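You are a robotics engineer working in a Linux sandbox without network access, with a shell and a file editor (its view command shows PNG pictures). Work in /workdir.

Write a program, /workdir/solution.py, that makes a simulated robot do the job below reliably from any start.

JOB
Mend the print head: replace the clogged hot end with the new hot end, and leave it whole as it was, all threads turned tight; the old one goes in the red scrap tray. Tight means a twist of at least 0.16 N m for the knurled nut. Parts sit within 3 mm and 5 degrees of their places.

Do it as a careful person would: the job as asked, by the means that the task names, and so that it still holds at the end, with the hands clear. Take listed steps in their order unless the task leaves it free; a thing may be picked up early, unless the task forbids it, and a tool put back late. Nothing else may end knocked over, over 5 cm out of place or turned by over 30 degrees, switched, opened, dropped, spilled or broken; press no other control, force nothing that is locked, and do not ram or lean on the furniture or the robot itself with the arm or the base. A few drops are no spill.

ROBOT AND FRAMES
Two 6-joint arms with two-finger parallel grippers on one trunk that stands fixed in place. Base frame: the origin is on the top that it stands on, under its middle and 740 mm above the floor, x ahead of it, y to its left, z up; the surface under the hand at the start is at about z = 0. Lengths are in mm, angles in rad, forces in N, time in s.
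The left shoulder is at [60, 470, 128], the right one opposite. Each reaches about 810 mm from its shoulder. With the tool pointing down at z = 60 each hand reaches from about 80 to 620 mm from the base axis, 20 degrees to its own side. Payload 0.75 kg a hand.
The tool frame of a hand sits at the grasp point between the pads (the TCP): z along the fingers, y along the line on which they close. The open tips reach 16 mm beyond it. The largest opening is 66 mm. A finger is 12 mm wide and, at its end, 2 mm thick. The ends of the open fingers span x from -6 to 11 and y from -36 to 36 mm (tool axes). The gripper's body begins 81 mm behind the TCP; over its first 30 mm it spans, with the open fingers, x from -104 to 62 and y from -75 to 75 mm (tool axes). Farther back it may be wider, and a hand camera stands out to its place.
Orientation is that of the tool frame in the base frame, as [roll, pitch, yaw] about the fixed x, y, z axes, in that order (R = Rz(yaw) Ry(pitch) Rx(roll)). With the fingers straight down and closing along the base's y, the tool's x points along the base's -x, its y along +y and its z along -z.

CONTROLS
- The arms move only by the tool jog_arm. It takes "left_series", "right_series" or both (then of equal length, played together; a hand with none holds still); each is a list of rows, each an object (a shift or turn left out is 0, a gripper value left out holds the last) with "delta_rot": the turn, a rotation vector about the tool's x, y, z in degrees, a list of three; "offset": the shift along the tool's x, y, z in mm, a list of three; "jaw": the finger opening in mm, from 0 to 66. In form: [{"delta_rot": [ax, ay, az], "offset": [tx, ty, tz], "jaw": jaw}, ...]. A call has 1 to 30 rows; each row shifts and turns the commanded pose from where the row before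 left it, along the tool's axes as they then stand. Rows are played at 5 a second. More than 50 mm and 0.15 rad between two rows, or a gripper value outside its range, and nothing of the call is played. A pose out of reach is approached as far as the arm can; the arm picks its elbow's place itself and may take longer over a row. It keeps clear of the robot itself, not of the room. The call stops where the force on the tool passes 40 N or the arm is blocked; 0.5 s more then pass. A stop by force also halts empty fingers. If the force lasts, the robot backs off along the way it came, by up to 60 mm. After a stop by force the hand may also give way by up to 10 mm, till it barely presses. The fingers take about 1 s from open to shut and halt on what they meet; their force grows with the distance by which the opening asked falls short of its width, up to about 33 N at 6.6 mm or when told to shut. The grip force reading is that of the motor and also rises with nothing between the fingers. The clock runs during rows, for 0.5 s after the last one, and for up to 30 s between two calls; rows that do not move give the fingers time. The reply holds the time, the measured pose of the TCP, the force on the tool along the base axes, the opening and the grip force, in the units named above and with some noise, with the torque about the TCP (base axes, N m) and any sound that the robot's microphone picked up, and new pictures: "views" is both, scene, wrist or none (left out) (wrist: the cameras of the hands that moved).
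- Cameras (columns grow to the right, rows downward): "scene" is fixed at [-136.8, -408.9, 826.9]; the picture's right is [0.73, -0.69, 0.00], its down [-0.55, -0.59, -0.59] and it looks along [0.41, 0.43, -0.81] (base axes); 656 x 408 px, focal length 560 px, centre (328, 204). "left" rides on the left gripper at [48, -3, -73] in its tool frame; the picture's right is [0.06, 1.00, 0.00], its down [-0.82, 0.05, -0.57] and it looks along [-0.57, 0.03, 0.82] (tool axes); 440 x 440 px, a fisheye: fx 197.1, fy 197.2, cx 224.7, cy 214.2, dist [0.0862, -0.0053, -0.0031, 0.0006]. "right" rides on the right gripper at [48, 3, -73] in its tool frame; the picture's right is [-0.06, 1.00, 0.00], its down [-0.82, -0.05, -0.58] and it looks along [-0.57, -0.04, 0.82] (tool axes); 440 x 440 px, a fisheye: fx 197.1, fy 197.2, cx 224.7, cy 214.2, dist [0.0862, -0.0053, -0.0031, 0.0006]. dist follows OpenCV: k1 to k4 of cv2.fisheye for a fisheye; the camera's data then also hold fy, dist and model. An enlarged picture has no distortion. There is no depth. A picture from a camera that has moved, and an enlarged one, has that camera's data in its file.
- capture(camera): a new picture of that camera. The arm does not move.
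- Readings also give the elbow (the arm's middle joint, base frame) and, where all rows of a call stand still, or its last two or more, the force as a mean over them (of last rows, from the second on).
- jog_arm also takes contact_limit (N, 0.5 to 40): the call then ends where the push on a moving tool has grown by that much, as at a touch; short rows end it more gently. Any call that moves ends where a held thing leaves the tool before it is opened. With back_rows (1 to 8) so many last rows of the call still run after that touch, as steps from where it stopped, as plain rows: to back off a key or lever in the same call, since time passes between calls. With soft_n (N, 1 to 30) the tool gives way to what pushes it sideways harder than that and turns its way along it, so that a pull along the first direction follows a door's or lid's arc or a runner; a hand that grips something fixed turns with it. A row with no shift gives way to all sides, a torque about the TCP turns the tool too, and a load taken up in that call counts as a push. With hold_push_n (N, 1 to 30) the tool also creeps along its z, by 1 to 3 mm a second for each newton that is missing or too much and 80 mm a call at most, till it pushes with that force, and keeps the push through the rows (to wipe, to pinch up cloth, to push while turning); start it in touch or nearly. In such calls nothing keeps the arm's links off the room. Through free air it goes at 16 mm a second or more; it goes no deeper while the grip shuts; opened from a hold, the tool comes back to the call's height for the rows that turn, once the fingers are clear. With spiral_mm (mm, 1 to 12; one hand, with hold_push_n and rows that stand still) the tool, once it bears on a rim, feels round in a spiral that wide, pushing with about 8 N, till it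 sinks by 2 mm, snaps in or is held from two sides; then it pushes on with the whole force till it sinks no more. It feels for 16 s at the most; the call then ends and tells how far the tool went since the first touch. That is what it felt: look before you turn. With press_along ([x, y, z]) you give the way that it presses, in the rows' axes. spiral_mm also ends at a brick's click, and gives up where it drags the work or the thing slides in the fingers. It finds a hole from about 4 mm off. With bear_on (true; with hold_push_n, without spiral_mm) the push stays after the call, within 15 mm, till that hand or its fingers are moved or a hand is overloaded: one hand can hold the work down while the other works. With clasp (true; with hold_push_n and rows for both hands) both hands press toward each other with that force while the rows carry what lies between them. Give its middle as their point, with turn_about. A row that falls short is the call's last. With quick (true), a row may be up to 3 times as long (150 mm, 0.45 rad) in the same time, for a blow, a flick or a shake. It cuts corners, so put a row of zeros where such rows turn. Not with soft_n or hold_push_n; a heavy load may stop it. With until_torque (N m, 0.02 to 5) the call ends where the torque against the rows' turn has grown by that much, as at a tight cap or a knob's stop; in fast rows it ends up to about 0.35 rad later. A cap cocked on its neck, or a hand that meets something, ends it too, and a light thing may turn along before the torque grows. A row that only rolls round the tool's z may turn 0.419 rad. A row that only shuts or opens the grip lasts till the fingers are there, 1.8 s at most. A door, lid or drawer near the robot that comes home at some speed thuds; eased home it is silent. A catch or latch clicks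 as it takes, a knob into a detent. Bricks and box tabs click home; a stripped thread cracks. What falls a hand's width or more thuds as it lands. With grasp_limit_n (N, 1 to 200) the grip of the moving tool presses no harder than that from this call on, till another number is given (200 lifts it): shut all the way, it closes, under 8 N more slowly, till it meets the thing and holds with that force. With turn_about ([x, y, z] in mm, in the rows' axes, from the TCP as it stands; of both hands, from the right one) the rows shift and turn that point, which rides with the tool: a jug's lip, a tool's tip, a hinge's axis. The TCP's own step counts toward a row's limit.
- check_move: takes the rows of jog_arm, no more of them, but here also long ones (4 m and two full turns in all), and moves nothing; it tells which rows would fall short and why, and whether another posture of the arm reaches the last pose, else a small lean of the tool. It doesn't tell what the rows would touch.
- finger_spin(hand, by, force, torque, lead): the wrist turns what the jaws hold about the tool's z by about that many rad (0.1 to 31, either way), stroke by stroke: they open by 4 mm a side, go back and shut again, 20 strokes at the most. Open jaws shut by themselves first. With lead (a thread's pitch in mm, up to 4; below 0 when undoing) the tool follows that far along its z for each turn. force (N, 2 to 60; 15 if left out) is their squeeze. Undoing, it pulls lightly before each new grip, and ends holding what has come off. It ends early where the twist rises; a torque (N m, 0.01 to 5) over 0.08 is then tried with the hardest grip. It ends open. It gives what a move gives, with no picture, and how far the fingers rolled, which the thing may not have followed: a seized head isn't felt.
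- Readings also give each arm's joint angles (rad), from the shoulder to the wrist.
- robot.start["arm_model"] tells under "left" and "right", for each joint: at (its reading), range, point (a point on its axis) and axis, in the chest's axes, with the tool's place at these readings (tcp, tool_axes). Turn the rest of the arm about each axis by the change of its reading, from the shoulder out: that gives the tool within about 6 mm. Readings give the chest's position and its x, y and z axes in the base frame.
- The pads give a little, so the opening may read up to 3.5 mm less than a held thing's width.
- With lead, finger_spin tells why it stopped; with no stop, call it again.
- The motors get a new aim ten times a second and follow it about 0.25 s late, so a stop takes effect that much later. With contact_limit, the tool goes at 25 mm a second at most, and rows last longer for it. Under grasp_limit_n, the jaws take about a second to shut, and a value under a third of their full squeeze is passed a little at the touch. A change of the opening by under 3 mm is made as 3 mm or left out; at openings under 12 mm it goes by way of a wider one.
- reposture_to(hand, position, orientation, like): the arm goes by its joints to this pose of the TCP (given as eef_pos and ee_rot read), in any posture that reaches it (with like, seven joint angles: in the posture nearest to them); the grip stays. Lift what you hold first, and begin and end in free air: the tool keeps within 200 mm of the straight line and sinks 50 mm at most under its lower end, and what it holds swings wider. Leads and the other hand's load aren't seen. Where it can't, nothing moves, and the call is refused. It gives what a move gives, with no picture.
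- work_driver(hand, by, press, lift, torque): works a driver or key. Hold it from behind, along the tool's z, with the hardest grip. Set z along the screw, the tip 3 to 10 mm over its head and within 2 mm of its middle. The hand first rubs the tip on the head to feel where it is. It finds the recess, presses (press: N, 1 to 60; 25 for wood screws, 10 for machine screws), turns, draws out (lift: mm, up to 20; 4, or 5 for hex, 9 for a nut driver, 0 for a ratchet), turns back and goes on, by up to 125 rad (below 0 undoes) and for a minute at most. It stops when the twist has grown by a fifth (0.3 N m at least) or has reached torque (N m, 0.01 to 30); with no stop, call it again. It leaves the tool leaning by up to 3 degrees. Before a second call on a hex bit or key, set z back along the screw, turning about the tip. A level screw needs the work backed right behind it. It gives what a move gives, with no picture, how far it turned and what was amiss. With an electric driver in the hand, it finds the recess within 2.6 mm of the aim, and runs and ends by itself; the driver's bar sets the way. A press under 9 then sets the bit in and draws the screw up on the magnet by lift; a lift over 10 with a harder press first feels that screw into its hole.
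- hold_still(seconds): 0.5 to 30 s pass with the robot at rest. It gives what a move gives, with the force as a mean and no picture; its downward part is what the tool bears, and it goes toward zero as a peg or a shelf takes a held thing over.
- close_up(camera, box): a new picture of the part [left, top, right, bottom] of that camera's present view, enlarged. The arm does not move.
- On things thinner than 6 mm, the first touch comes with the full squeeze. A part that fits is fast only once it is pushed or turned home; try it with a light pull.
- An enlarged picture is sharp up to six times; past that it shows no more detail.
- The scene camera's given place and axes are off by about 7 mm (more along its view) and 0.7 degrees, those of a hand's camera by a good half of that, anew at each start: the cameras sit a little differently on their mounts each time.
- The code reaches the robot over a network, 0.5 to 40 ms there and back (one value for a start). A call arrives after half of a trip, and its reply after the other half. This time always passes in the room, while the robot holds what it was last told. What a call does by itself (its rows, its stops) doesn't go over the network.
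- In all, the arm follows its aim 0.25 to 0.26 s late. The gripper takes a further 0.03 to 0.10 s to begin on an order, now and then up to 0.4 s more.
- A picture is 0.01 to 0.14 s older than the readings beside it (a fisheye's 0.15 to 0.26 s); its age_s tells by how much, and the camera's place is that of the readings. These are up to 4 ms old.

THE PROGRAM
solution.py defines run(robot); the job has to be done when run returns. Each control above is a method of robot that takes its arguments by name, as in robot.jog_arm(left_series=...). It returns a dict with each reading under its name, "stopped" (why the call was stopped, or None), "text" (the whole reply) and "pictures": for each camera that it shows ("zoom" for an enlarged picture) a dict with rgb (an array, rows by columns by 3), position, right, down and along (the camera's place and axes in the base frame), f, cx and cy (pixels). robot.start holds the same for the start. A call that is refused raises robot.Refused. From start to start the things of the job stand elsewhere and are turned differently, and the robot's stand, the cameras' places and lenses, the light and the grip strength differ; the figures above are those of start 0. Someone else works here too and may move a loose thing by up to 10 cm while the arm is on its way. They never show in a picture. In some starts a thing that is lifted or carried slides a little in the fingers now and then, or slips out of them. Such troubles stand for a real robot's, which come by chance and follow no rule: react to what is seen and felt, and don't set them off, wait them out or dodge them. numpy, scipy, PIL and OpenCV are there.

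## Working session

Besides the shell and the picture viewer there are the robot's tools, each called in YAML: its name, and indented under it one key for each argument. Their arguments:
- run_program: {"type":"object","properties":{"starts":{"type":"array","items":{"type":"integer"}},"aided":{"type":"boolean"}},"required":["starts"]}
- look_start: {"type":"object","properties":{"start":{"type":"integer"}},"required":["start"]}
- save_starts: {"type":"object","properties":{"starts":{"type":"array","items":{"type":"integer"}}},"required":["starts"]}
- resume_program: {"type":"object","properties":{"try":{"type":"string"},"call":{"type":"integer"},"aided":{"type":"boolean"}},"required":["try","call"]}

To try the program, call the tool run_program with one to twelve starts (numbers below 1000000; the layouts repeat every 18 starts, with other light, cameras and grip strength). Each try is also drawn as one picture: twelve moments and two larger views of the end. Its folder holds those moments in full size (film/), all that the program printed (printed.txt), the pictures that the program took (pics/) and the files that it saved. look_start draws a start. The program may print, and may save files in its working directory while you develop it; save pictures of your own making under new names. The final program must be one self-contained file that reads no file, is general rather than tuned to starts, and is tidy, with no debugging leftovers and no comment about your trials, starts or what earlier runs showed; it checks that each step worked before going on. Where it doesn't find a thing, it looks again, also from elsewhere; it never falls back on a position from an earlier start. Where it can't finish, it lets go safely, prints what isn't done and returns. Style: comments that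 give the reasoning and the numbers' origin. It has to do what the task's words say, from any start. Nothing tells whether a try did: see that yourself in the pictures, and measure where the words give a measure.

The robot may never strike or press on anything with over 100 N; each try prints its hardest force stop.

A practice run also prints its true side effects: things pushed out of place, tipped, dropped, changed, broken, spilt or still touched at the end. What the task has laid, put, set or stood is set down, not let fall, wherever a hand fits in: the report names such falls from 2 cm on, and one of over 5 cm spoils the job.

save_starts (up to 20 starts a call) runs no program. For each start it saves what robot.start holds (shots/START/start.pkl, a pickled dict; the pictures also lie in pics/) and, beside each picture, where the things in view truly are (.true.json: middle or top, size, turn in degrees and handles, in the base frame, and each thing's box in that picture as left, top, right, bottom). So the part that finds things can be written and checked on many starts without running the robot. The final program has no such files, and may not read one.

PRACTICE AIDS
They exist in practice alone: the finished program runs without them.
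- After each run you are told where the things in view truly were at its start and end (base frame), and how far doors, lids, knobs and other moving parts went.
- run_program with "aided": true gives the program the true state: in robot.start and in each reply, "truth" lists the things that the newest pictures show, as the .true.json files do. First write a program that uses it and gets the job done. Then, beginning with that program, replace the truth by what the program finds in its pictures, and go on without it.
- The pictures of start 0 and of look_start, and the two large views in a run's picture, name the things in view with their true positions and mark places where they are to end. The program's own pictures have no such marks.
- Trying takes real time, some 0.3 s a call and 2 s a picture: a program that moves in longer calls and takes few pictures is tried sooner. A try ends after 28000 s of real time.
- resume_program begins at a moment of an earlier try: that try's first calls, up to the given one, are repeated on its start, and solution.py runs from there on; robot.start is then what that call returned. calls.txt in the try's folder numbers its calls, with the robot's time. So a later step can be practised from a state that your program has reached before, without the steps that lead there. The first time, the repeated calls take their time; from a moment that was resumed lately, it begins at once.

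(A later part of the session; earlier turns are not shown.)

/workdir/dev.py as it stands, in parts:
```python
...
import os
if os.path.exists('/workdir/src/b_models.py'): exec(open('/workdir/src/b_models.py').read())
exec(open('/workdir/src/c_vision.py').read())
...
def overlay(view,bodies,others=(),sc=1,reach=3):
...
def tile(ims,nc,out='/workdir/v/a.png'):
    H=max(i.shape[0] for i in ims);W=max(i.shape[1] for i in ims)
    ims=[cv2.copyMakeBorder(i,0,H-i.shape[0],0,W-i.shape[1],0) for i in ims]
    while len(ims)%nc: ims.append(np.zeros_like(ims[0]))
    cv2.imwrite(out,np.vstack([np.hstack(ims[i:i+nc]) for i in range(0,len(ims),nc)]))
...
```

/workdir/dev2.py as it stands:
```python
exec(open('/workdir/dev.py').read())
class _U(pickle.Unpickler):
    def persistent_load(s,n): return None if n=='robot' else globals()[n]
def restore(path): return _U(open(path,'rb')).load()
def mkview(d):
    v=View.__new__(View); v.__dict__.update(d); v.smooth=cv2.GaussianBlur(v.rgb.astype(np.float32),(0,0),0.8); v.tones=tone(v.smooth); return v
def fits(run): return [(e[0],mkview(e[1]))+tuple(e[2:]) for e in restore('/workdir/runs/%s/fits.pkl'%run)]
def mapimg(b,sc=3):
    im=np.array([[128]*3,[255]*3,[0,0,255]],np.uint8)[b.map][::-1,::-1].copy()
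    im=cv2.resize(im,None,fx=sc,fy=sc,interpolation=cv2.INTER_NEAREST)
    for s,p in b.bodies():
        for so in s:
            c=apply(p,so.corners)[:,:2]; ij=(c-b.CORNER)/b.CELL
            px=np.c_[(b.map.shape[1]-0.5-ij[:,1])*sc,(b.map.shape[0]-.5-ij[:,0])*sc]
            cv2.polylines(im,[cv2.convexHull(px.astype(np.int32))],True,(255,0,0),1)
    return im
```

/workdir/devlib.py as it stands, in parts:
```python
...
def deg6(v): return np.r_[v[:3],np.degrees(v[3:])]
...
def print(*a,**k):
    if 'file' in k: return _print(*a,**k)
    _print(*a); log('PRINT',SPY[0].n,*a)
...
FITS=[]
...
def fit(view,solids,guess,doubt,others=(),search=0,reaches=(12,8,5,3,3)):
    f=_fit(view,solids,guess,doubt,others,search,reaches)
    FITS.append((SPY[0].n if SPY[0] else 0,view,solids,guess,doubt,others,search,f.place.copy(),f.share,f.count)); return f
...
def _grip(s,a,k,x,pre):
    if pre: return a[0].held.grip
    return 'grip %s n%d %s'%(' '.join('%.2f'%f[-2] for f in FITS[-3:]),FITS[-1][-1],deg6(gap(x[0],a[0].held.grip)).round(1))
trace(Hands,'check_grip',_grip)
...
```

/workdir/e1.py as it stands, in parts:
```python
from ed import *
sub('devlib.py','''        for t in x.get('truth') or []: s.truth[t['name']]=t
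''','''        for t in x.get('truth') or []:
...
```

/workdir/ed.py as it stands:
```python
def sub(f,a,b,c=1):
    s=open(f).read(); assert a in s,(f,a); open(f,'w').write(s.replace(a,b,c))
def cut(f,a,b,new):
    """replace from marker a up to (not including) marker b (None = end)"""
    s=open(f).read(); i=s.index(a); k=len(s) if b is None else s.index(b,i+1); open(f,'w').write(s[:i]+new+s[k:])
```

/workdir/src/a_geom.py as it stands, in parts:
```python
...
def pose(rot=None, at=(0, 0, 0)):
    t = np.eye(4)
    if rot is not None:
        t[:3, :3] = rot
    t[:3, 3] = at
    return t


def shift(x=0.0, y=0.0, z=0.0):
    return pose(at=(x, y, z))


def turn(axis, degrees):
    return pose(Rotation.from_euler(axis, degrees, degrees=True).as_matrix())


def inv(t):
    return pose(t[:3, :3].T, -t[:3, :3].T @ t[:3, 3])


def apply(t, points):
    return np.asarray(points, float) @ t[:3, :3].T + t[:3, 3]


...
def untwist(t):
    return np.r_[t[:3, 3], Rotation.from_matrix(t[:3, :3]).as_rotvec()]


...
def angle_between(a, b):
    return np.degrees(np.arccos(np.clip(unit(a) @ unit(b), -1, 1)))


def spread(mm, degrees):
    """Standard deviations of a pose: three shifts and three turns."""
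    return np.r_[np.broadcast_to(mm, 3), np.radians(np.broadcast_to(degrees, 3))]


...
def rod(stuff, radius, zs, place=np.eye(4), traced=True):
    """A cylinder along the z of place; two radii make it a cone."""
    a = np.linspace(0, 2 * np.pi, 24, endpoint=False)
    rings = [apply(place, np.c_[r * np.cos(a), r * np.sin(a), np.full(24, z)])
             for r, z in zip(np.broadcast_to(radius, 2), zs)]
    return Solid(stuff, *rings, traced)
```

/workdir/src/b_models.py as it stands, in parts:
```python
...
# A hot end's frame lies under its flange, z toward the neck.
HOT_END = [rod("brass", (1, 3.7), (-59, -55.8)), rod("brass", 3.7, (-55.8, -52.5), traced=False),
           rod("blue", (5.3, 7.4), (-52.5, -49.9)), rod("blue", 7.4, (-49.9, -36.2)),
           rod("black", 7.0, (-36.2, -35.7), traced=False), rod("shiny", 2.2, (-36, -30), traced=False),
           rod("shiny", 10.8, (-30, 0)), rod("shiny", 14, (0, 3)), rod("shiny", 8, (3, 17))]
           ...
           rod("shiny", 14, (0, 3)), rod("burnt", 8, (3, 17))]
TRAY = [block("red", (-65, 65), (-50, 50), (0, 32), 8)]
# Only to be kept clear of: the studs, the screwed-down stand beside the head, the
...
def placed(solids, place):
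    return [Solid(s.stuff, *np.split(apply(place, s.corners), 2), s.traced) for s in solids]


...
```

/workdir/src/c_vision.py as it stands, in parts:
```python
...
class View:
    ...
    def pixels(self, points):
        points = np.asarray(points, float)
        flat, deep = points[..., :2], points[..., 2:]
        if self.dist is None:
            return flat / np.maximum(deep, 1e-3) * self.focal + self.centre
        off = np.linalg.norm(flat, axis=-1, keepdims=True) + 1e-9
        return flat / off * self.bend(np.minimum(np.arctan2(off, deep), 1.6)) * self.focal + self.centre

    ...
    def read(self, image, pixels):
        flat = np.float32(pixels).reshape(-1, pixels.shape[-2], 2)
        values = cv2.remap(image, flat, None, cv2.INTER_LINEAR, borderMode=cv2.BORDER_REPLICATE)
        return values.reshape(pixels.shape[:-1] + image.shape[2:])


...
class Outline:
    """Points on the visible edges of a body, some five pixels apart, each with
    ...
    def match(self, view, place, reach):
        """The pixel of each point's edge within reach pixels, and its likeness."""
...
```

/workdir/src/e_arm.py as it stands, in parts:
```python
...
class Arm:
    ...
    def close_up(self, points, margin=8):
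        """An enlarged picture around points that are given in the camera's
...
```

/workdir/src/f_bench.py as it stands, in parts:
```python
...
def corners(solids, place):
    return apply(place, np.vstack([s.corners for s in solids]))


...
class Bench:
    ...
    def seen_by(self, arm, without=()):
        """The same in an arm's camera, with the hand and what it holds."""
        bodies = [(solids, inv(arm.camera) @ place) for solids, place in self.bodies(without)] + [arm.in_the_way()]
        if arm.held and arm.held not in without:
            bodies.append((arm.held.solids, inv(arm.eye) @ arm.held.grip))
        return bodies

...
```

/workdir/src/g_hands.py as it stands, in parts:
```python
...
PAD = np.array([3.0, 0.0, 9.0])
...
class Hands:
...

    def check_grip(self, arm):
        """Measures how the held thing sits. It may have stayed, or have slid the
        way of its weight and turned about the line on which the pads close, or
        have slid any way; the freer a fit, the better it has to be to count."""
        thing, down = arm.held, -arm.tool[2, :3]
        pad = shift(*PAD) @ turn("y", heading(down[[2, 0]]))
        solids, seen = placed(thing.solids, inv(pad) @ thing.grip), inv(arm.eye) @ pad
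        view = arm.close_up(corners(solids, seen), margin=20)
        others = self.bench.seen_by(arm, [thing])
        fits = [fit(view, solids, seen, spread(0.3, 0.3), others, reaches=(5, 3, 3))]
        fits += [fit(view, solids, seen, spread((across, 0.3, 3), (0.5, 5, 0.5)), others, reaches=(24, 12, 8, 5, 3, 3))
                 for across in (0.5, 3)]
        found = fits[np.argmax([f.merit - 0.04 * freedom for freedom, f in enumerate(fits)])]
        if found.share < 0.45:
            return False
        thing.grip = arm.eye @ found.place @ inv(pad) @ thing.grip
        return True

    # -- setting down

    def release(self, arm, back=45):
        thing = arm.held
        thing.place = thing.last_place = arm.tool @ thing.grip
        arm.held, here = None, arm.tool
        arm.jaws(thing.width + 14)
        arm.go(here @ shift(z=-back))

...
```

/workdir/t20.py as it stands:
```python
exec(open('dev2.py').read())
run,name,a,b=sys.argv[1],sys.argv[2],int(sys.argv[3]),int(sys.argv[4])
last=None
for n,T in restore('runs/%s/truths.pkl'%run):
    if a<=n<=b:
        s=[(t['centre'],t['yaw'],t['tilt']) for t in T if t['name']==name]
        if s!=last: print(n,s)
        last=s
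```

```bash
cd /workdir; cut -c1-130 runs/034_start1/log.txt | grep -v "^ *File\|\^\^\|sight True" | sed -n '/take/,$p' | head -90
```

```text
  245 take left new hot end w13.5 cost 4.0 at [228.  36.  13.]
  246 touch-go True miss [-0.3  0.3 -2.9  0.6  0.  -0.3] F [ 1.4 -1.2 -5.5]
  249 grip 0.87 0.87 0.87 n133 [-0.3 -0.5 -0.3  0.   0.2 -0.5]
  254 release new hot end at [100.  190.1  11.8]
  257 measure new hot end 0.79 n136 [ 1.1  3.3 -1.1 -0.9 -1.4 -0.3]
  259 measure new hot end 0.82 n148 [ 0.3 -0.6  0.9  0.1  0.1  0.3]
  261 touch-go True miss [ 1.  -1.7 -1.1 -0.1 -0.   0.1] F [-0.4 -1.4  4.3]
  265 take left new hot end w14.4 cost 0.0 at [101. 193.  12.]
  266 touch-go True miss [-0.2  0.2  1.6 -0.2 -0.3  0.4] F [ 0.6 -0.9 -5.5]
lying est tilt 86.1
  267 grip 0.48 0.68 0.67 n101 [ 0.4 -0.4  2.3  0.3  4.4 -1. ]
T[132.0, 181.0, 43.0] tilt 84 est 90.8
  270 grip 0.51 0.52 0.57 n89 [ 0.3  0.5  0.1 -0.1 -0.   0.5]
  273 grip 0.61 0.61 0.62 n80 [-0.   0.1  0.  -0.   0.1  0.1]
OFF 3 T[241.0, -38.0, 85.0] tilt 8 est pitch 0.0 roll -0.1 14.5 29.6
   eased T[242.0, -38.0, 86.0] tilt 8 15.1 7.1
   h 26 lag -0.2 T[241.0, -39.0, 80.0] tilt 10 est pitch 0.1 roll -0.1 [0.3 0.6 3.9] 15.1
   h 19 lag 3.4 T[241.0, -39.0, 76.0] tilt 10 est pitch -0.5 roll 0.2 [-1.   0.4  4.9] 15.1
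   h 12 lag 8.6 T[241.0, -39.0, 74.0] tilt 9 est pitch -1.4 roll 0.2 [-2.5  4.2  6.3] 15.1
   grip now [ 0.85 -0.37  0.09 -0.23  4.21 -0.19] 14.5
OFF -6 T[241.0, -40.0, 87.0] tilt 2 est pitch 0.2 roll -0.0 14.5 30.0
   eased T[241.0, -40.0, 87.0] tilt 2 15.1 6.4
   h 26 lag 1.7 T[241.0, -40.0, 83.0] tilt 1 est pitch -0.1 roll 0.1 [0.3 0.6 5.2] 15.1
   h 19 lag 0.4 T[241.0, -39.0, 75.0] tilt 2 est pitch -0.1 roll -0.1 [ 0.7 -1.8  4.4] 15.1
   h 12 lag 1.0 T[241.0, -40.0, 68.0] tilt 3 est pitch -0.2 roll -0.1 [ 1.3 -1.9  4.4] 15.1
   h 5 lag -1.8 T[241.0, -40.0, 58.0] tilt 2 est pitch -0.0 roll 0.1 [-4.2  5.5  2.9] 15.1
   h -2 lag 2.3 T[241.0, -40.0, 56.0] tilt 2 est pitch -0.6 roll 0.3 [ 1.7 -2.4  5.4] 15.1
   grip now [ 0.25  0.01 -4.06 -0.26 -5.28  0.27] 14.5
  311 settle False 6 [-1.2 -0.  -2.5]
OFF 6 T[240.0, -40.0, 85.0] tilt 8 est pitch 0.2 roll -0.2 14.5 29.5
   eased T[242.0, -40.0, 86.0] tilt 8 15.1 6.0
   h 26 lag -1.4 T[241.0, -39.0, 76.0] tilt 8 est pitch -0.3 roll 0.0 [ 0.1 -2.6  3.6] 15.1
   h 19 lag 3.2 T[241.0, -40.0, 74.0] tilt 7 est pitch -0.5 roll 0.2 [-1.7  6.1  4.1] 15.1
   h 12 lag 4.9 T[241.0, -40.0, 68.0] tilt 4 est pitch -0.5 roll -0.1 [-2.4  4.5  5. ] 15.3
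   h 5 lag 5.2 T[241.0, -40.0, 61.0] tilt 3 est pitch -0.8 roll -0.3 [ 0.1 -2.2  5. ] 15.3
   h -2 lag 4.4 T[241.0, -39.0, 55.0] tilt 0 est pitch -0.9 roll -0.0 [-1.1 -1.3  8.6] 15.3
   grip now [ 2.15 -0.29  1.62  0.2   6.99 -0.14] 14.5
  325 settle False 3 [-1.5 -0.9  1.1]
OFF -9 T[242.0, -43.0, 87.0] tilt 5 est pitch 0.1 roll 0.2 14.5 29.8
   eased T[242.0, -43.0, 86.0] tilt 6 15.1 6.8
   h 26 lag -0.7 T[241.0, -41.0, 80.0] tilt 10 est pitch 0.1 roll -0.0 [-0.1 -0.2  3.8] 15.1
   h 19 lag 3.9 T[241.0, -41.0, 77.0] tilt 11 est pitch -0.5 roll -0.0 [-1.1  1.5  6. ] 15.1
   h 12 lag 8.1 T[241.0, -41.0, 76.0] tilt 11 est pitch -0.9 roll -0.2 [-0.9  2.1  6.6] 15.3
   grip now [ 0.57 -0.14 -6.39  0.14 -8.09  0.  ] 14.5
OFF 9 T[241.0, -42.0, 88.0] tilt 1 est pitch 0.3 roll 0.1 14.5 29.9
   eased T[243.0, -42.0, 89.0] tilt 2 15.1 6.8
   h 26 lag 0.1 T[241.0, -40.0, 82.0] tilt 1 est pitch -0.2 roll 0.1 [ 1.3 -0.7  1.4] 15.1
   h 19 lag -1.3 T[241.0, -40.0, 74.0] tilt 1 est pitch 0.3 roll 0.2 [-1.3  0.4  3.6] 15.1
   h 12 lag -0.1 T[241.0, -40.0, 68.0] tilt 2 est pitch -0.0 roll -0.1 [-3.2  7.1  3.4] 15.3
   h 5 lag 5.2 T[241.0, -40.0, 66.0] tilt 4 est pitch -0.7 roll -0.2 [-4.2  7.7  5.5] 15.3
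   h -2 lag 1.0 T[241.0, -40.0, 55.0] tilt 1 est pitch -0.4 roll -0.1 [1.2 0.8 5.1] 15.3
   grip now [-1.84  0.2   5.18  0.04  9.47 -0.24] 14.5
OFF -12 T[241.0, -41.0, 86.0] tilt 11 est pitch 0.2 roll 0.1 14.5 30.1
   eased T[242.0, -41.0, 86.0] tilt 11 15.1 6.6
   h 26 lag 1.8 T[241.0, -41.0, 83.0] tilt 11 est pitch -0.2 roll -0.0 [ 0.8 -0.3  2.5] 15.3
   h 19 lag 5.4 T[241.0, -41.0, 80.0] tilt 13 est pitch -0.7 roll -0.1 [-0.1  1.6  6.8] 15.1
   h 12 lag 7.4 T[241.0, -41.0, 76.0] tilt 11 est pitch -1.1 roll 0.2 [-1.7  2.3  9.9] 15.4
   grip now [ -0.48   0.53  -7.57  -0.35 -11.07  -0.04] 14.5
OFF 12 T[241.0, -41.0, 88.0] tilt 5 est pitch -0.1 roll -0.1 14.5 30.1
   eased T[240.0, -41.0, 88.0] tilt 5 15.1 6.6
   h 26 lag 1.9 T[241.0, -41.0, 83.0] tilt 2 est pitch -0.2 roll -0.0 [-3.7  7.3  4.4] 15.3
   h 19 lag 8.9 T[241.0, -41.0, 83.0] tilt 2 est pitch -1.5 roll -0.3 [-0.5  4.4  9.1] 15.3
   grip now [-1.29  0.89  6.06  0.22 12.9  -0.54] 14.5
```

```bash
cd /workdir; cat > t21.py <<'E'
exec(open('dev2.py').read())
ims=[]
F=fits('034_start1')
for e in [e for e in F if e[0]==259][:1]+[e for e in F if e[0]==267][:2]+[e for e in fits('032_start1') if e[0]==269]:
    n,v,s,g,d,o,se,p,sh,c=e
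    im=overlay(v,[(s,p)],o); h,w=im.shape[:2]; im=im[:,int(w*.33):int(w*.72)]
    ims.append(cv2.resize(im,None,fx=1100/h,fy=1100/h,interpolation=cv2.INTER_CUBIC))
tile(ims,4)
E
python3 t21.py
```

```text
(no output)
```

View /workdir/v/a.png

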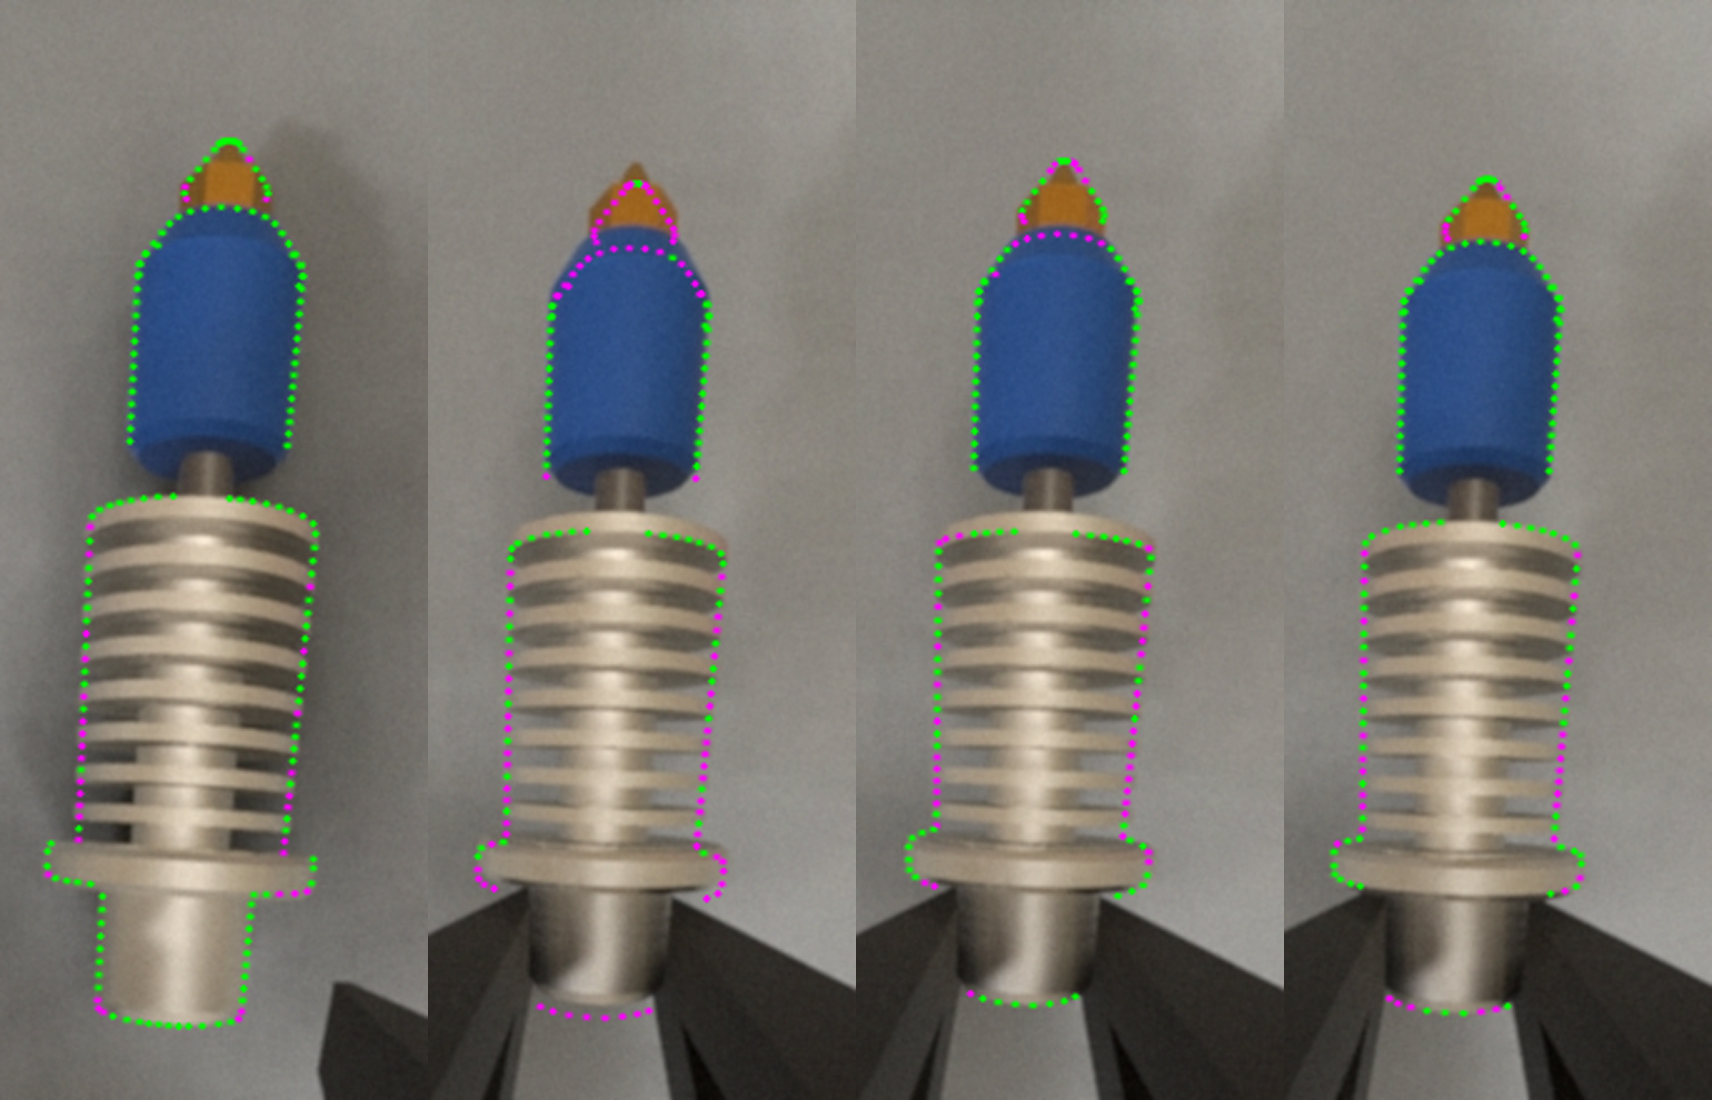

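```bash
cd /workdir; cat > t22.py <<'E'
exec(open('dev2.py').read())
def model(rs=7.5,rf=11,z0=-52.5,z1=-49.9,zf=-30,tip=-59,top=17,r0=5.3):
    return [rod("brass", (1, 3.7), (tip, -55.8)), rod("brass", 3.7, (-55.8, z0), traced=False),
           rod("blue", (r0, rs), (z0, z1)), rod("blue", rs, (z1, -36.2)),
           rod("black", rs-.4, (-36.2, -35.7), traced=False), rod("shiny", 2.2, (-36, zf), traced=False),
           rod("shiny", rf, (zf, 0)), rod("shiny", 14, (0, 3)), rod("shiny", 8, (3, top))]
D=[]
for run,calls in (('031_start0',(255,258)),('031_start1',(261,264)),('031_start12',(285,288)),('031_start8',(291,294)),('032_start1',(269,272,281)),('034_start1',(267,270,273))):
    F=fits(run); g0=None; seen=set()
    for e in F:
        n,v,s,g,d,o,se,p,sh,c=e
        if n not in calls or n in seen or s[2].stuff!='blue': continue
        seen.add(n)
        A=s[-3].corners; B=rod("shiny", 10.8, (-30, 0)).corners
        R=Rotation.align_vectors(A-A.mean(0),B-B.mean(0))[0].as_matrix(); G=g@pose(R,A.mean(0)-R@B.mean(0))
        if g0 is None: g0=G
        D.append((run,n,v,g0,o))
def best(v,M,g0,o,doubt):
    fr=shift(z=12); sol=placed(M,inv(fr))
    f=max((fit(v,sol,g0@fr@shift(z=dz),doubt,o,reaches=(6,4,3,3)) for dz in (-3,-1.5,0,1.5,3)),key=lambda f:f.merit)
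    return f,deg6(untwist(inv(g0@fr)@f.place))
if __name__=='__main__':
  for run,n,v,g0,o in D:
    out=[]
    for M in (model(7.4,10.8),model()):
      for doubt in (spread((3,0.5,2),(0.7,5,.01)),spread((0.7,0.5,2),(0.7,5,.01))):
        f,x=best(v,M,g0,o,doubt); out.append('| m%.2f %s'%(f.merit,x[[0,2,4]].round(1)))
    print(run[2:],n,*out)
E
python3 t22.py
```

```text
1_start0 255 | m0.54 [-0.4 -0.1  0.3] | m0.54 [-0.3 -0.1  0.4] | m0.53 [-0.4 -0.1  0.4] | m0.53 [-0.3 -0.1  0.5]
1_start0 258 | m0.45 [-0.4 -0.1  0.1] | m0.45 [-0.3 -0.1  0.2] | m0.48 [-0.4 -0.1  0.1] | m0.49 [-0.3 -0.1  0.2]
1_start1 261 | m0.39 [ 0.1 -0.4  0.7] | m0.39 [ 0.1 -0.4  0.7] | m0.42 [ 0.2 -0.4  0.9] | m0.43 [ 0.1 -0.4  0.8]
1_start1 264 | m0.41 [-0.2 -0.4  0.2] | m0.41 [-0.1 -0.4  0.2] | m0.41 [-0.2 -0.4  0.3] | m0.41 [-0.1 -0.4  0.3]
1_start12 285 | m0.44 [-1.6 -1.5 -0.6] | m0.45 [-0.3 -1.8  0.1] | m0.47 [-0.5 -1.8 -0. ] | m0.46 [-0.3 -1.8  0.1]
1_start12 288 | m0.41 [ 2.8 -1.1  4.3] | m0.42 [-0.2 -1.8 -0.2] | m0.41 [ 2.8 -1.1  4.1] | m0.41 [ 0.  -1.9 -0. ]
1_start8 291 | m0.42 [ 0.9 -0.2  1.3] | m0.41 [ 0.6 -0.2  1.1] | m0.44 [ 1.  -0.2  1.5] | m0.44 [ 0.7 -0.2  1.3]
1_start8 294 | m0.43 [ 0.3 -0.3  0.7] | m0.43 [ 0.2 -0.3  0.6] | m0.45 [ 0.4 -0.2  0.7] | m0.44 [ 0.2 -0.2  0.6]
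2_start1 269 | m0.51 [-0.5 -0.7 -0.3] | m0.51 [-0.3 -0.8 -0.2] | m0.50 [-0.4 -0.8 -0.2] | m0.51 [-0.3 -0.8 -0.1]
2_start1 272 | m0.42 [-0.2 -0.7  0. ] | m0.41 [-0.2 -0.7  0.1] | m0.44 [-0.2 -0.7  0.1] | m0.45 [-0.1 -0.7  0.2]
2_start1 281 | m0.39 [ 0.9 -0.7  0.3] | m0.41 [-0.  -0.5 -0.3] | m0.41 [ 0.6 -0.6  0. ] | m0.42 [ 0.  -0.5 -0.4]
4_start1 267 | m0.53 [-0.  -1.7  0.3] | m0.53 [-0.1 -1.7  0.2] | m0.52 [ 0.  -1.7  0.4] | m0.52 [ 0.  -1.7  0.4]
4_start1 270 | m0.40 [-0.5 -1.8 -0.4] | m0.39 [-0.2 -1.8 -0.1] | m0.41 [-0.2 -1.7 -0. ] | m0.41 [-0.2 -1.8 -0.1]
4_start1 273 | m0.40 [ 3.3 -1.1  4.6] | m0.38 [-0.1 -1.7 -0.3] | m0.41 [ 3.2 -1.   4.4] | m0.39 [-0.  -1.7 -0.3]
```

```bash
cd /workdir; cat > t23.py <<'E'
__name__='x'; exec(open('t22.py').read())
doubt=spread((1.5,0.5,2),(0.7,5,.01))
for kw in ({},dict(zf=-29.6),dict(zf=-29.2),dict(zf=-28.8),dict(zf=-29.2,z0=-53,z1=-50),dict(zf=-29.2,z0=-52),dict(zf=-29.2,top=16.6),dict(zf=-29.2,r0=5.0),dict(zf=-29.2,r0=5.6)):
    R=[best(v,model(**kw),g0,o,doubt) for run,n,v,g0,o in D if n not in (258,264,288,294,281,273)]
    print(kw,'merit %.3f share %.3f'%(np.mean([f.merit for f,x in R]),np.mean([f.share for f,x in R])),'pitch',np.array([x[4] for f,x in R]).round(1),'x',np.mean([x[0] for f,x in R]).round(1))
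E
python3 t23.py
```

```text
{} merit 0.468 share 0.736 pitch [ 0.4  0.9  0.   1.4 -0.2  0.1  0.4 -0.1] x -0.1
{'zf': -29.6} merit 0.462 share 0.723 pitch [-0.7 -0.5 -1.2  0.1 -1.2 -1.1 -0.8 -0.8] x -0.9
{'zf': -29.2} merit 0.443 share 0.693 pitch [-0.8 -0.7 -1.9 -1.1 -2.  -2.2 -1.8 -1.3] x -1.1
{'zf': -28.8} merit 0.435 share 0.672 pitch [-2.  -1.8 -2.7 -2.4  0.6 -2.3  1.1  1.4] x -0.4
{'zf': -29.2, 'z0': -53, 'z1': -50} merit 0.426 share 0.651 pitch [-1.7 -1.7 -2.4 -1.7  1.3 -1.5  1.8 -1.6] x 0.2
{'zf': -29.2, 'z0': -52} merit 0.420 share 0.660 pitch [-1.5 -1.4 -1.3 -0.3  1.6 -1.8  2.1 -1.5] x -1.0
{'zf': -29.2, 'top': 16.6} merit 0.449 share 0.698 pitch [-2.1 -1.  -1.6 -1.4 -2.4 -1.5 -2.1 -1.3] x -1.4
{'zf': -29.2, 'r0': 5.0} merit 0.433 share 0.680 pitch [-1.6 -0.6 -1.9 -0.8  1.6 -1.   2.1 -1.6] x -0.5
{'zf': -29.2, 'r0': 5.6} merit 0.439 share 0.674 pitch [-1.1 -1.  -1.6 -1.4  1.5 -1.3  2.  -1.5] x 0.3
```

```bash
cd /workdir; cat > t23.py <<'E'
__name__='x'; exec(open('t22.py').read().split('D=[]')[0])
from collections import defaultdict
res=defaultdict(list)
for run in ['031_start%d'%k for k in (0,1,8,10,12,16)]+[os.path.basename(p) for p in sorted(glob.glob('runs/030_start*')+glob.glob('runs/029_start*'))]:
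    try: F=fits(run)
    except Exception: continue
    F=[e for e in F if e[0]<60 and len(e[2])==7 and e[2][2].stuff=='blue' and e[1].dist is None and e[-2]>0.6]
    if not F: continue
    n,v,s,g,d,o,se,p,sh,c=max(F,key=lambda e:e[-2])
    M=model(); f=fit(v,M,p,spread((3,4,4),(.3,.3,.1)),o,reaches=(4,3,3))
    O=Outline(v,M,f.place,o); t,l=O.match(v,f.place,4); px=v.pixels(apply(f.place,O.points))
    dz=np.sum((v.pixels(apply(f.place,O.points+[0,0,.1]))-px)*O.normals,1)/.1; e=np.sum((t-px)*O.normals,1)
    view_ang=angle_between(f.place[:3,2],apply(f.place,(0,0,-20)))
    row=[]
    for z in (17,3,0,-30,-52.5,-59):
        k=(np.abs(O.points[:,2]-z)<.01)&(l>.3)&(np.abs(dz)>0.5*np.abs(dz).max())
        m=np.median(e[k]/dz[k]) if k.sum()>1 else np.nan; row.append(m); res[z].append(m)
    print(run,'%.0f deg %.1f px/mm'%(view_ang,np.abs(dz).max()),np.round(row,1))
print({z:np.nanmedian(m).round(2) for z,m in res.items()})
E
python3 t23.py 2>/dev/null
```

```text
031_start0 69 deg 3.5 px/mm [-0.2  0.7  1.8  1.  -0.1 -0.1]
031_start1 102 deg 3.8 px/mm [-0.6  0.8 -0.1  0.2 -0.2 -0.1]
031_start8 130 deg 2.0 px/mm [-0.9  1.2  0.3  0.7 -0.1 -0.3]
031_start10 116 deg 2.4 px/mm [-0.9  0.4  0.2  0.1 -0.1 -0. ]
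031_start12 115 deg 2.8 px/mm [-1.4  0.  -0.   0.2 -0.1  0. ]
031_start16 139 deg 2.0 px/mm [nan nan nan 0.2 nan nan]
029_start1 102 deg 3.8 px/mm [-0.5  0.8 -0.1  0.2 -0.2 -0. ]
029_start2 132 deg 1.0 px/mm [-0.8  0.5  0.7  0.   0.2  nan]
029_start3 63 deg 3.0 px/mm [-0.3  0.5  2.3  1.4  2.3 -0.2]
029_start4 90 deg 4.2 px/mm [-0.1  0.6  nan  0.1 -0.1 -0.1]
029_start5 117 deg 3.5 px/mm [-0.9  0.1 -0.   0.2 -0.1 -0.1]
029_start6 79 deg 4.1 px/mm [-0.5  0.1  0.3  0.5 -0.4 -0.9]
029_start7 93 deg 4.2 px/mm [-0.5  0.3  nan  0.2 -0.1 -0.1]
029_start8 130 deg 1.0 px/mm [-1.3  0.4  0.5  0.   0.2  nan]
029_start9 90 deg 4.3 px/mm [-1.1 -0.1  nan  0.2 -0.  -0.2]
030_start10 67 deg 3.2 px/mm [-0.4  0.2  1.2  0.5  0.7 -0.8]
030_start11 97 deg 3.7 px/mm [-0.4  nan -0.9  0.3  0.1  0.8]
030_start12 115 deg 2.8 px/mm [-1.6  0.1 -0.1  0.2 -0.1  0. ]
030_start13 132 deg 1.9 px/mm [-0.4  0.5  0.9  0.3  0.  -0.4]
030_start14 110 deg 3.7 px/mm [-1.1  0.5 -0.   0.2 -0.2 -0.1]
030_start15 132 deg 2.0 px/mm [-1.4  0.1  0.2  0.1  0.  -0.2]
030_start16 126 deg 2.8 px/mm [ nan  nan  0.4 -0.  -0.1  0.3]
030_start17 109 deg 3.0 px/mm [-1.1  0.5  0.1  0.1 -0.2  0.3]
{17: np.float64(-0.81), 3: np.float64(0.41), 0: np.float64(0.24), -30: np.float64(0.19), -52.5: np.float64(-0.12), -59: np.float64(-0.07)}
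```

```bash
cd /workdir; python3 - <<'E'
from ed import *
cut('src/b_models.py','HOT_END = [','TRAY = [','''HOT_END = [rod("brass", (1, 3.7), (-59, -55.8)), rod("brass", 3.7, (-55.8, -52.6), traced=False),
           rod("blue", (5.3, 7.5), (-52.6, -50)), rod("blue", 7.5, (-50, -36.2)),
           rod("black", 7.1, (-36.2, -35.7), traced=False), rod("shiny", 2.2, (-36, -29.8), traced=False),
           rod("shiny", 11, (-29.8, 0)), rod("shiny", 14, (0, 3.2)), rod("shiny", 8, (3.2, 15.8)),
           rod("shiny", (8, 6.8), (15.8, 17))]
CLOGGED = [rod("black", (2, 7.5), (-60, -50)), rod("black", 7.5, (-50, -35.2)), rod("burnt", 11, (-29.6, 0)),
           rod("shiny", 14, (0, 3.2)), rod("burnt", 8, (3.2, 16.5))]
''')
E
cat > t23.py <<'E'
__name__='x'; exec(open('t22.py').read())
for doubt in (spread((1.5,0.5,2),(0.7,5,.01)),spread((0.6,0.5,2),(0.7,5,.01))):
    R=[best(v,HOT_END,g0,o,doubt) for run,n,v,g0,o in D]
    print('merit %.3f share %.3f'%(np.mean([f.merit for f,x in R]),np.mean([f.share for f,x in R])),'pitch',np.array([x[4] for f,x in R]).round(1),'x',np.array([x[0] for f,x in R]).round(1))
E
python3 t23.py
```

```text
merit 0.448 share 0.695 pitch [-0.5  3.4 -0.2  3.4 -1.   2.9  0.3 -0.5 -1.2 -0.8 -1.4 -0.6 -0.8  3.1] x [-1.2  1.6 -0.7  2.  -1.7  1.7 -0.4 -0.9 -1.5 -1.  -0.7 -1.1 -0.9  1.9]
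merit 0.451 share 0.702 pitch [-0.4 -0.3 -0.1 -0.5 -0.6  2.2  0.4 -0.2 -0.9 -0.6 -1.2 -0.4 -0.5  2.5] x [-1.1 -0.3 -0.5 -0.7 -0.8  0.4 -0.3 -0.3 -0.9 -0.6 -0.5 -0.7 -0.6  0.8]
```

```bash
cd /workdir; python3 - <<'E'
from ed import *
cut('src/g_hands.py','    def check_grip(self, arm):','    # -- setting down','''    def check_grip(self, arm):
        """Measures how the held thing sits. It may have stayed, have slid along
        the pads, or have also turned about the line on which they close. One
        camera sees that turn poorly, so a freer fit has to be clearly better."""
        thing, pad = arm.held, shift(*PAD)
        solids, seen = placed(thing.solids, inv(pad) @ thing.grip), inv(arm.eye) @ pad
        view = arm.close_up(corners(solids, seen), margin=20)
        others = self.bench.seen_by(arm, [thing])
        fits = [(0.0, fit(view, solids, seen, spread(0.3, 0.3), others, reaches=(5, 3, 3))),
                (0.02, fit(view, solids, seen, spread((3, 0.3, 2), 0.5), others, search=30, reaches=(5, 3, 3)))]
        fits += [(0.07, fit(view, solids, seen @ turn("y", way), spread((3, 0.3, 3), (0.5, 5, 0.5)), others, search=30))
                 for way in (0, 10, -10)]
        found = max(fits, key=lambda pair: pair[1].merit - pair[0])[1]
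        if found.share < 0.45:
            return False
        thing.grip = arm.eye @ found.place @ inv(pad) @ thing.grip
        return True

''')
sub('devlib.py',"for f in FITS[-3:])","for f in FITS[-5:])")
E
cat > t23.py <<'E'
__name__='x'; exec(open('t22.py').read())
for run,n,v,g0,o in D:
    fr=g0@shift(z=12)@turn('y',106); sol=placed(HOT_END,inv(fr)@g0)
    t0=time.time()
    fits_=[fit(v,sol,fr,spread(.3,.3),o,reaches=(5,3,3)),fit(v,sol,fr,spread((3,.3,2),.5),o,search=30,reaches=(5,3,3))]+[fit(v,sol,fr@turn('y',w),spread((3,.3,3),(.5,5,.5)),o,search=30) for w in (0,10,-10)]
    print(run,n,*['| %.2f %s'%(f.merit,deg6(untwist(inv(fr)@f.place))[[0,2,4]].round(1)) for f in fits_],'%.1f'%(time.time()-t0))
E
python3 t23.py | tr -s ' '
```

```text
031_start0 255 | 0.50 [ 0.3 -0.1 0. ] | 0.52 [ 0.4 -0.9 -0.4] | 0.51 [ 0.4 -1.5 -0.7] | 0.51 [ 0.4 -1.5 -0.7] | 0.26 [ 3.2 -3.4 -6.9] 0.3
031_start0 258 | 0.45 [ 0.3 -0. -0.1] | 0.46 [ 0.3 -1. -0.6] | 0.46 [ 0.4 -1. -0.9] | 0.47 [-1.1 1.8 3.6] | 0.22 [ 6.8 -4. -12.7] 0.3
031_start1 261 | 0.43 [ 0.4 -0.1 0.1] | 0.43 [ 0.5 -0.6 -0.2] | 0.42 [ 0.5 -0.8 -0.3] | 0.43 [ 0.5 -0.6 -0.2] | 0.41 [ 0.5 -0.4 -0.2] 0.3
031_start1 264 | 0.38 [ 0.4 -0.1 -0. ] | 0.42 [ 0.5 -0.5 -0.4] | 0.43 [ 0.6 -1. -0.8] | 0.38 [-1. 1.7 3.5] | 0.25 [ 4.3 -0.3 -8. ] 0.3
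031_start12 285 | 0.29 [1. 0.1 0.2] | 0.43 [ 2. 0.6 -0.1] | 0.44 [ 2. 0.4 -0.3] | 0.45 [ 2.1 -1.2 -1.1] | 0.44 [ 2. 0.2 -0.5] 0.3
031_start12 288 | 0.33 [0.5 0.1 0.2] | 0.35 [ 0.7 -0.1 1.1] | 0.40 [0.5 1.6 2.8] | 0.40 [0.5 2. 3.1] | 0.38 [0.5 3. 3.5] 0.3
031_start8 291 | 0.42 [ 0.1 -0.2 0.3] | 0.41 [0.2 0.5 0.5] | 0.44 [0.1 2.2 1.5] | 0.32 [0.1 0.2 3.7] | 0.43 [0.1 2.1 1.4] 0.3
031_start8 294 | 0.46 [ 0.3 -0.1 -0. ] | 0.43 [ 0.3 0.1 -0. ] | 0.46 [0.2 1.8 1.1] | 0.46 [ 0.3 -0.8 -0.5] | 0.40 [-1.2 4.3 5.3] 0.3
032_start1 269 | 0.45 [ 0.6 -0.1 -0.1] | 0.51 [ 1. -1. -0.8] | 0.51 [ 1.1 -1.4 -1.3] | 0.43 [-0.4 1. 2.6] | 0.34 [ 3.4 1.4 -5.4] 0.3
032_start1 272 | 0.43 [ 0.7 0.1 -0.2] | 0.43 [ 0.8 0.4 -0.2] | 0.45 [ 0.9 -0.1 -0.5] | 0.32 [ 0.9 -0.4 1.3] | 0.44 [ 0.9 0. -0.5] 0.4
032_start1 281 | 0.38 [0.1 0. 0.1] | 0.40 [ 0.6 0.3 -0.5] | 0.40 [-0.7 2. 2.9] | 0.40 [-0.7 2.2 3.1] | 0.30 [ 3.4 -3.3 -7.4] 0.3
034_start1 267 | 0.31 [0.5 0.1 0.4] | 0.52 [ 1.8 -0.4 -0.4] | 0.52 [ 1.9 -0.7 -0.7] | 0.43 [0.4 1.7 3.2] | 0.43 [0.4 1.7 3. ] 0.3
034_start1 270 | 0.37 [1.4 0.1 0.2] | 0.40 [ 1.8 -0. -0.4] | 0.41 [ 1.9 -0.5 -0.9] | 0.37 [ 2.2 -1. -1.5] | 0.40 [ 2. -0.2 -1. ] 0.3
034_start1 273 | 0.30 [0.4 0.1 0.2] | 0.36 [1.2 0.3 0.1] | 0.39 [0.3 2.2 3.2] | 0.39 [0.3 2.3 3.3] | 0.39 [0.3 2.9 3.4] 0.3
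```

```bash
cd /workdir; python3 - <<'E'
from ed import *
cut('src/g_hands.py','        fits = [(0.0, fit(view, solids, seen, spread(0.3, 0.3)','        if found.share < 0.45:','''        fits = [(1.0, fit(view, solids, seen, spread(0.3, 0.3), others, reaches=(5, 3, 3))),
                (0.95, fit(view, solids, seen, spread((3, 0.3, 2), 0.5), others, search=30, reaches=(5, 3, 3)))]
        fits += [(0.8, fit(view, solids, seen @ turn("y", way), spread((3, 0.3, 3), (0.5, 5, 0.5)), others, search=30))
                 for way in (0, 10, -10)]
        found = max(fits, key=lambda pair: pair[0] * pair[1].merit)[1]
''')
E
sed -n '/== s7/,$p' runs/031_start8/log.txt | cut -c1-170 | grep -v drift | head -90; python3 t20.py 031_start8 "knurled nut" 545 580
```

```text
== s7 call 414 t 676
  416 measure knurled nut 0.89 n95 [-0.  -2.1 -0.1  0.   0.   0. ]
  418 measure knurled nut 0.89 n136 [ 0.   0.5 -0.1 -0.   0.   0. ]
  419 touch-go True miss [ 0.6  0.1 -0.5 -0.1 -0.2 -0. ] F [-0.5  1.3  2.7]
  420 take right knurled nut w23.6 cost 0.0 at [ 105. -110.   -0.]
  421 touch-go True miss [ 2.3  1.4  0.2 -0.1 -0.   0.2] F [-1.1  1.1 -4.6]
  423 sight True 0.89 n324 [-0.1 -1.   0.4  0.1 -0.1  0.1]
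  424 grip 0.99 n109 [-0.5 -0.2  0.2  0.1  0.2 -0.1]
  427 touch-go True miss [ 1.  -1.2 -1.  -0.3 -0.   0.3] F [-0.3 -0.1  3.7]
  428 sight True 0.89 n313 [ 0.   0.1 -0.2  0.   0.  -0. ]
   rise -0.0
  443 settle False 4 [1.4 1.  2.8]
   stroke False left 3.67 twist 0.111
   stroke False left 3.00 twist 0.131
   stroke False left 2.33 twist 0.100
   stroke False left 1.67 twist 0.110
   stroke False left 1.00 twist 0.120
   stroke False left 0.33 twist 0.180
   STOP 492 stopped in row 7 (right hand): the torque grew by the amount asked; the commanded pose is now the measured one [-1.2, -3.9, 3.9] [-0.29, 0.13, -0.48]
   stroke True left 0.07 twist -0.480
   pull [0.1  0.09 0.1  0.07 0.08 0.06] 35.3
   pull [0.29 0.38 0.3  0.29 0.32 0.38] 23.6
   pull [0.22 0.38 0.3  0.31 0.2  0.3 ] 23.6
PRINT 529 nut tightened to 0.23 N m
== s8 call 529 t 841
  531 measure knurled nut 0.85 n93 [-0.9  1.1 -0.1  0.1  0.  -0. ]
  533 measure knurled nut 0.89 n136 [-0.3 -0.1 -0.   0.   0.  -0. ]
  536 touch-go True miss [ 0.2  9.  14.9  2.  -0.2  1. ] F [1.4 3.2 2.1]
  542 settle False 6 [-0.2 -1.6 -1.7]
  543 take right knurled nut w23.6 cost 0.0 at [260.  61.  -0.]
  544 touch-go True miss [ 1.4  4.3 -1.3  0.5 -0.1  0.6] F [ 0.   1.  -4.5]
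  546 sight True 0.88 n277 [-0.  -0.9 -0.5  0.3  0.1  0. ]
  547 grip 0.99 n116 [-0.1 -0.1 -0.9 -0.1  1.2  0.2]
  550 settle False 3 [-0.8  0.1 -0.7]
  551 touch-go True miss [ 0.8  2.9  1.8  1.4 -0.2  0.5] F [-1.6 -1.3  1.6]
  552 sight True 0.89 n286 [-0.1  0.   0.   0.1 -0.  -0. ]
   rise 1.6
   stroke False left 3.67 twist 0.110
   SOUND 568 ['heard: thud']
  573 settle False 4 [-0.6 -1.  -1.6]
PRINT 575 trying again: a nut is not between the fingers
  577 touch-go True miss [-0.4  1.9 -2.3  0.5 -0.   0.3] F [ 0.8 -1.1 -4.5]
  579 sight True 0.91 n293 [ 0.3  0.4  0.1 -0.3 -0.1 -0. ]
  581 sight True 0.90 n296 [-0.3 -0.5  0.5  0.1  0.  -0.1]
  583 touch-go True miss [-0.6  1.6 -1.3  0.2 -0.1  0.2] F [0.3 2.  3.5]
  589 settle False 6 [ 1.  -0.9 -1.2]
PRINT 591 trying again: a nut is not between the fingers
  593 touch-go True miss [ 0.8  0.6 -1.4  0.  -0.2  0. ] F [-0.1  0.9 -4.9]
  595 sight True 0.90 n293 [-0.   0.3 -0.4 -0.2  0.   0. ]
  597 sight True 0.88 n289 [-0.1 -0.1  0.4  0.2  0.   0. ]
  598 touch-go True miss [-0.6  0.8  1.6  0.4 -0.1  0.1] F [1.2 0.8 2.7]
PRINT 603 trying again: a nut is not between the fingers
  605 touch-go True miss [-0.2 -1.1 -1.  -0.2  0.   0.2] F [-1.   0.1 -4.3]
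  607 sight True 0.90 n294 [ 0.2  0.1 -0.5 -0.2 -0.1 -0.1]
  609 sight True 0.89 n296 [-0.  -0.2  0.3  0.2  0.1  0. ]
  611 touch-go True miss [ 1.5  2.1  0.3  0.  -0.1 -0.3] F [0.2 0.9 3. ]
  617 settle False 6 [ 0.5 -1.1  1.9]
PRINT 619 trying again: a nut is not between the fingers
  621 touch-go True miss [-0.2  0.9  0.5  0.2  0.   0.3] F [-0.6 -0.5 -4.1]
PRINT 621 not done: screw on the second nut; check the print head
545 [([192.0, -11.0, 140.0], 159.0, 1), ([191.0, -68.0, 116.0], 60.0, 0)]
548 [([191.0, -11.0, 140.0], 159.0, 1), ([191.0, -68.0, 116.0], 60.0, 0)]
549 [([190.0, -12.0, 142.0], 159.0, 1), ([191.0, -68.0, 116.0], 60.0, 0)]
550 [([190.0, -11.0, 141.0], 159.0, 0), ([191.0, -68.0, 116.0], 60.0, 0)]
551 [([192.0, -8.0, 129.0], 159.0, 1), ([191.0, -68.0, 116.0], 60.0, 0)]
553 [([193.0, -11.0, 127.0], 159.0, 0), ([191.0, -68.0, 116.0], 60.0, 0)]
554 [([191.0, -12.0, 126.0], 159.0, 1), ([191.0, -68.0, 116.0], 60.0, 0)]
555 [([193.0, -10.0, 123.0], 159.0, 0), ([191.0, -68.0, 116.0], 60.0, 0)]
556 [([200.0, -12.0, 119.0], -140.0, 1), ([191.0, -68.0, 116.0], 60.0, 0)]
557 [([200.0, -15.0, 121.0], -140.0, 1), ([191.0, -68.0, 116.0], 60.0, 0)]
558 [([200.0, -11.0, 120.0], -140.0, 1), ([191.0, -68.0, 116.0], 60.0, 0)]
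559 [([201.0, -10.0, 118.0], -139.0, 10), ([191.0, -68.0, 116.0], 60.0, 0)]
561 [([201.0, -8.0, 118.0], -144.0, 11), ([191.0, -68.0, 116.0], 60.0, 0)]
562 [([201.0, -7.0, 118.0], -144.0, 13), ([191.0, -68.0, 116.0], 60.0, 0)]
565 [([199.0, -4.0, 118.0], -147.0, 11), ([191.0, -68.0, 116.0], 60.0, 0)]
567 [([189.0, 0.0, 119.0], -85.0, 8), ([191.0, -68.0, 116.0], 60.0, 0)]
568 [([267.0, 85.0, 8.0], 33.0, 0), ([191.0, -68.0, 116.0], 60.0, 0)]
```

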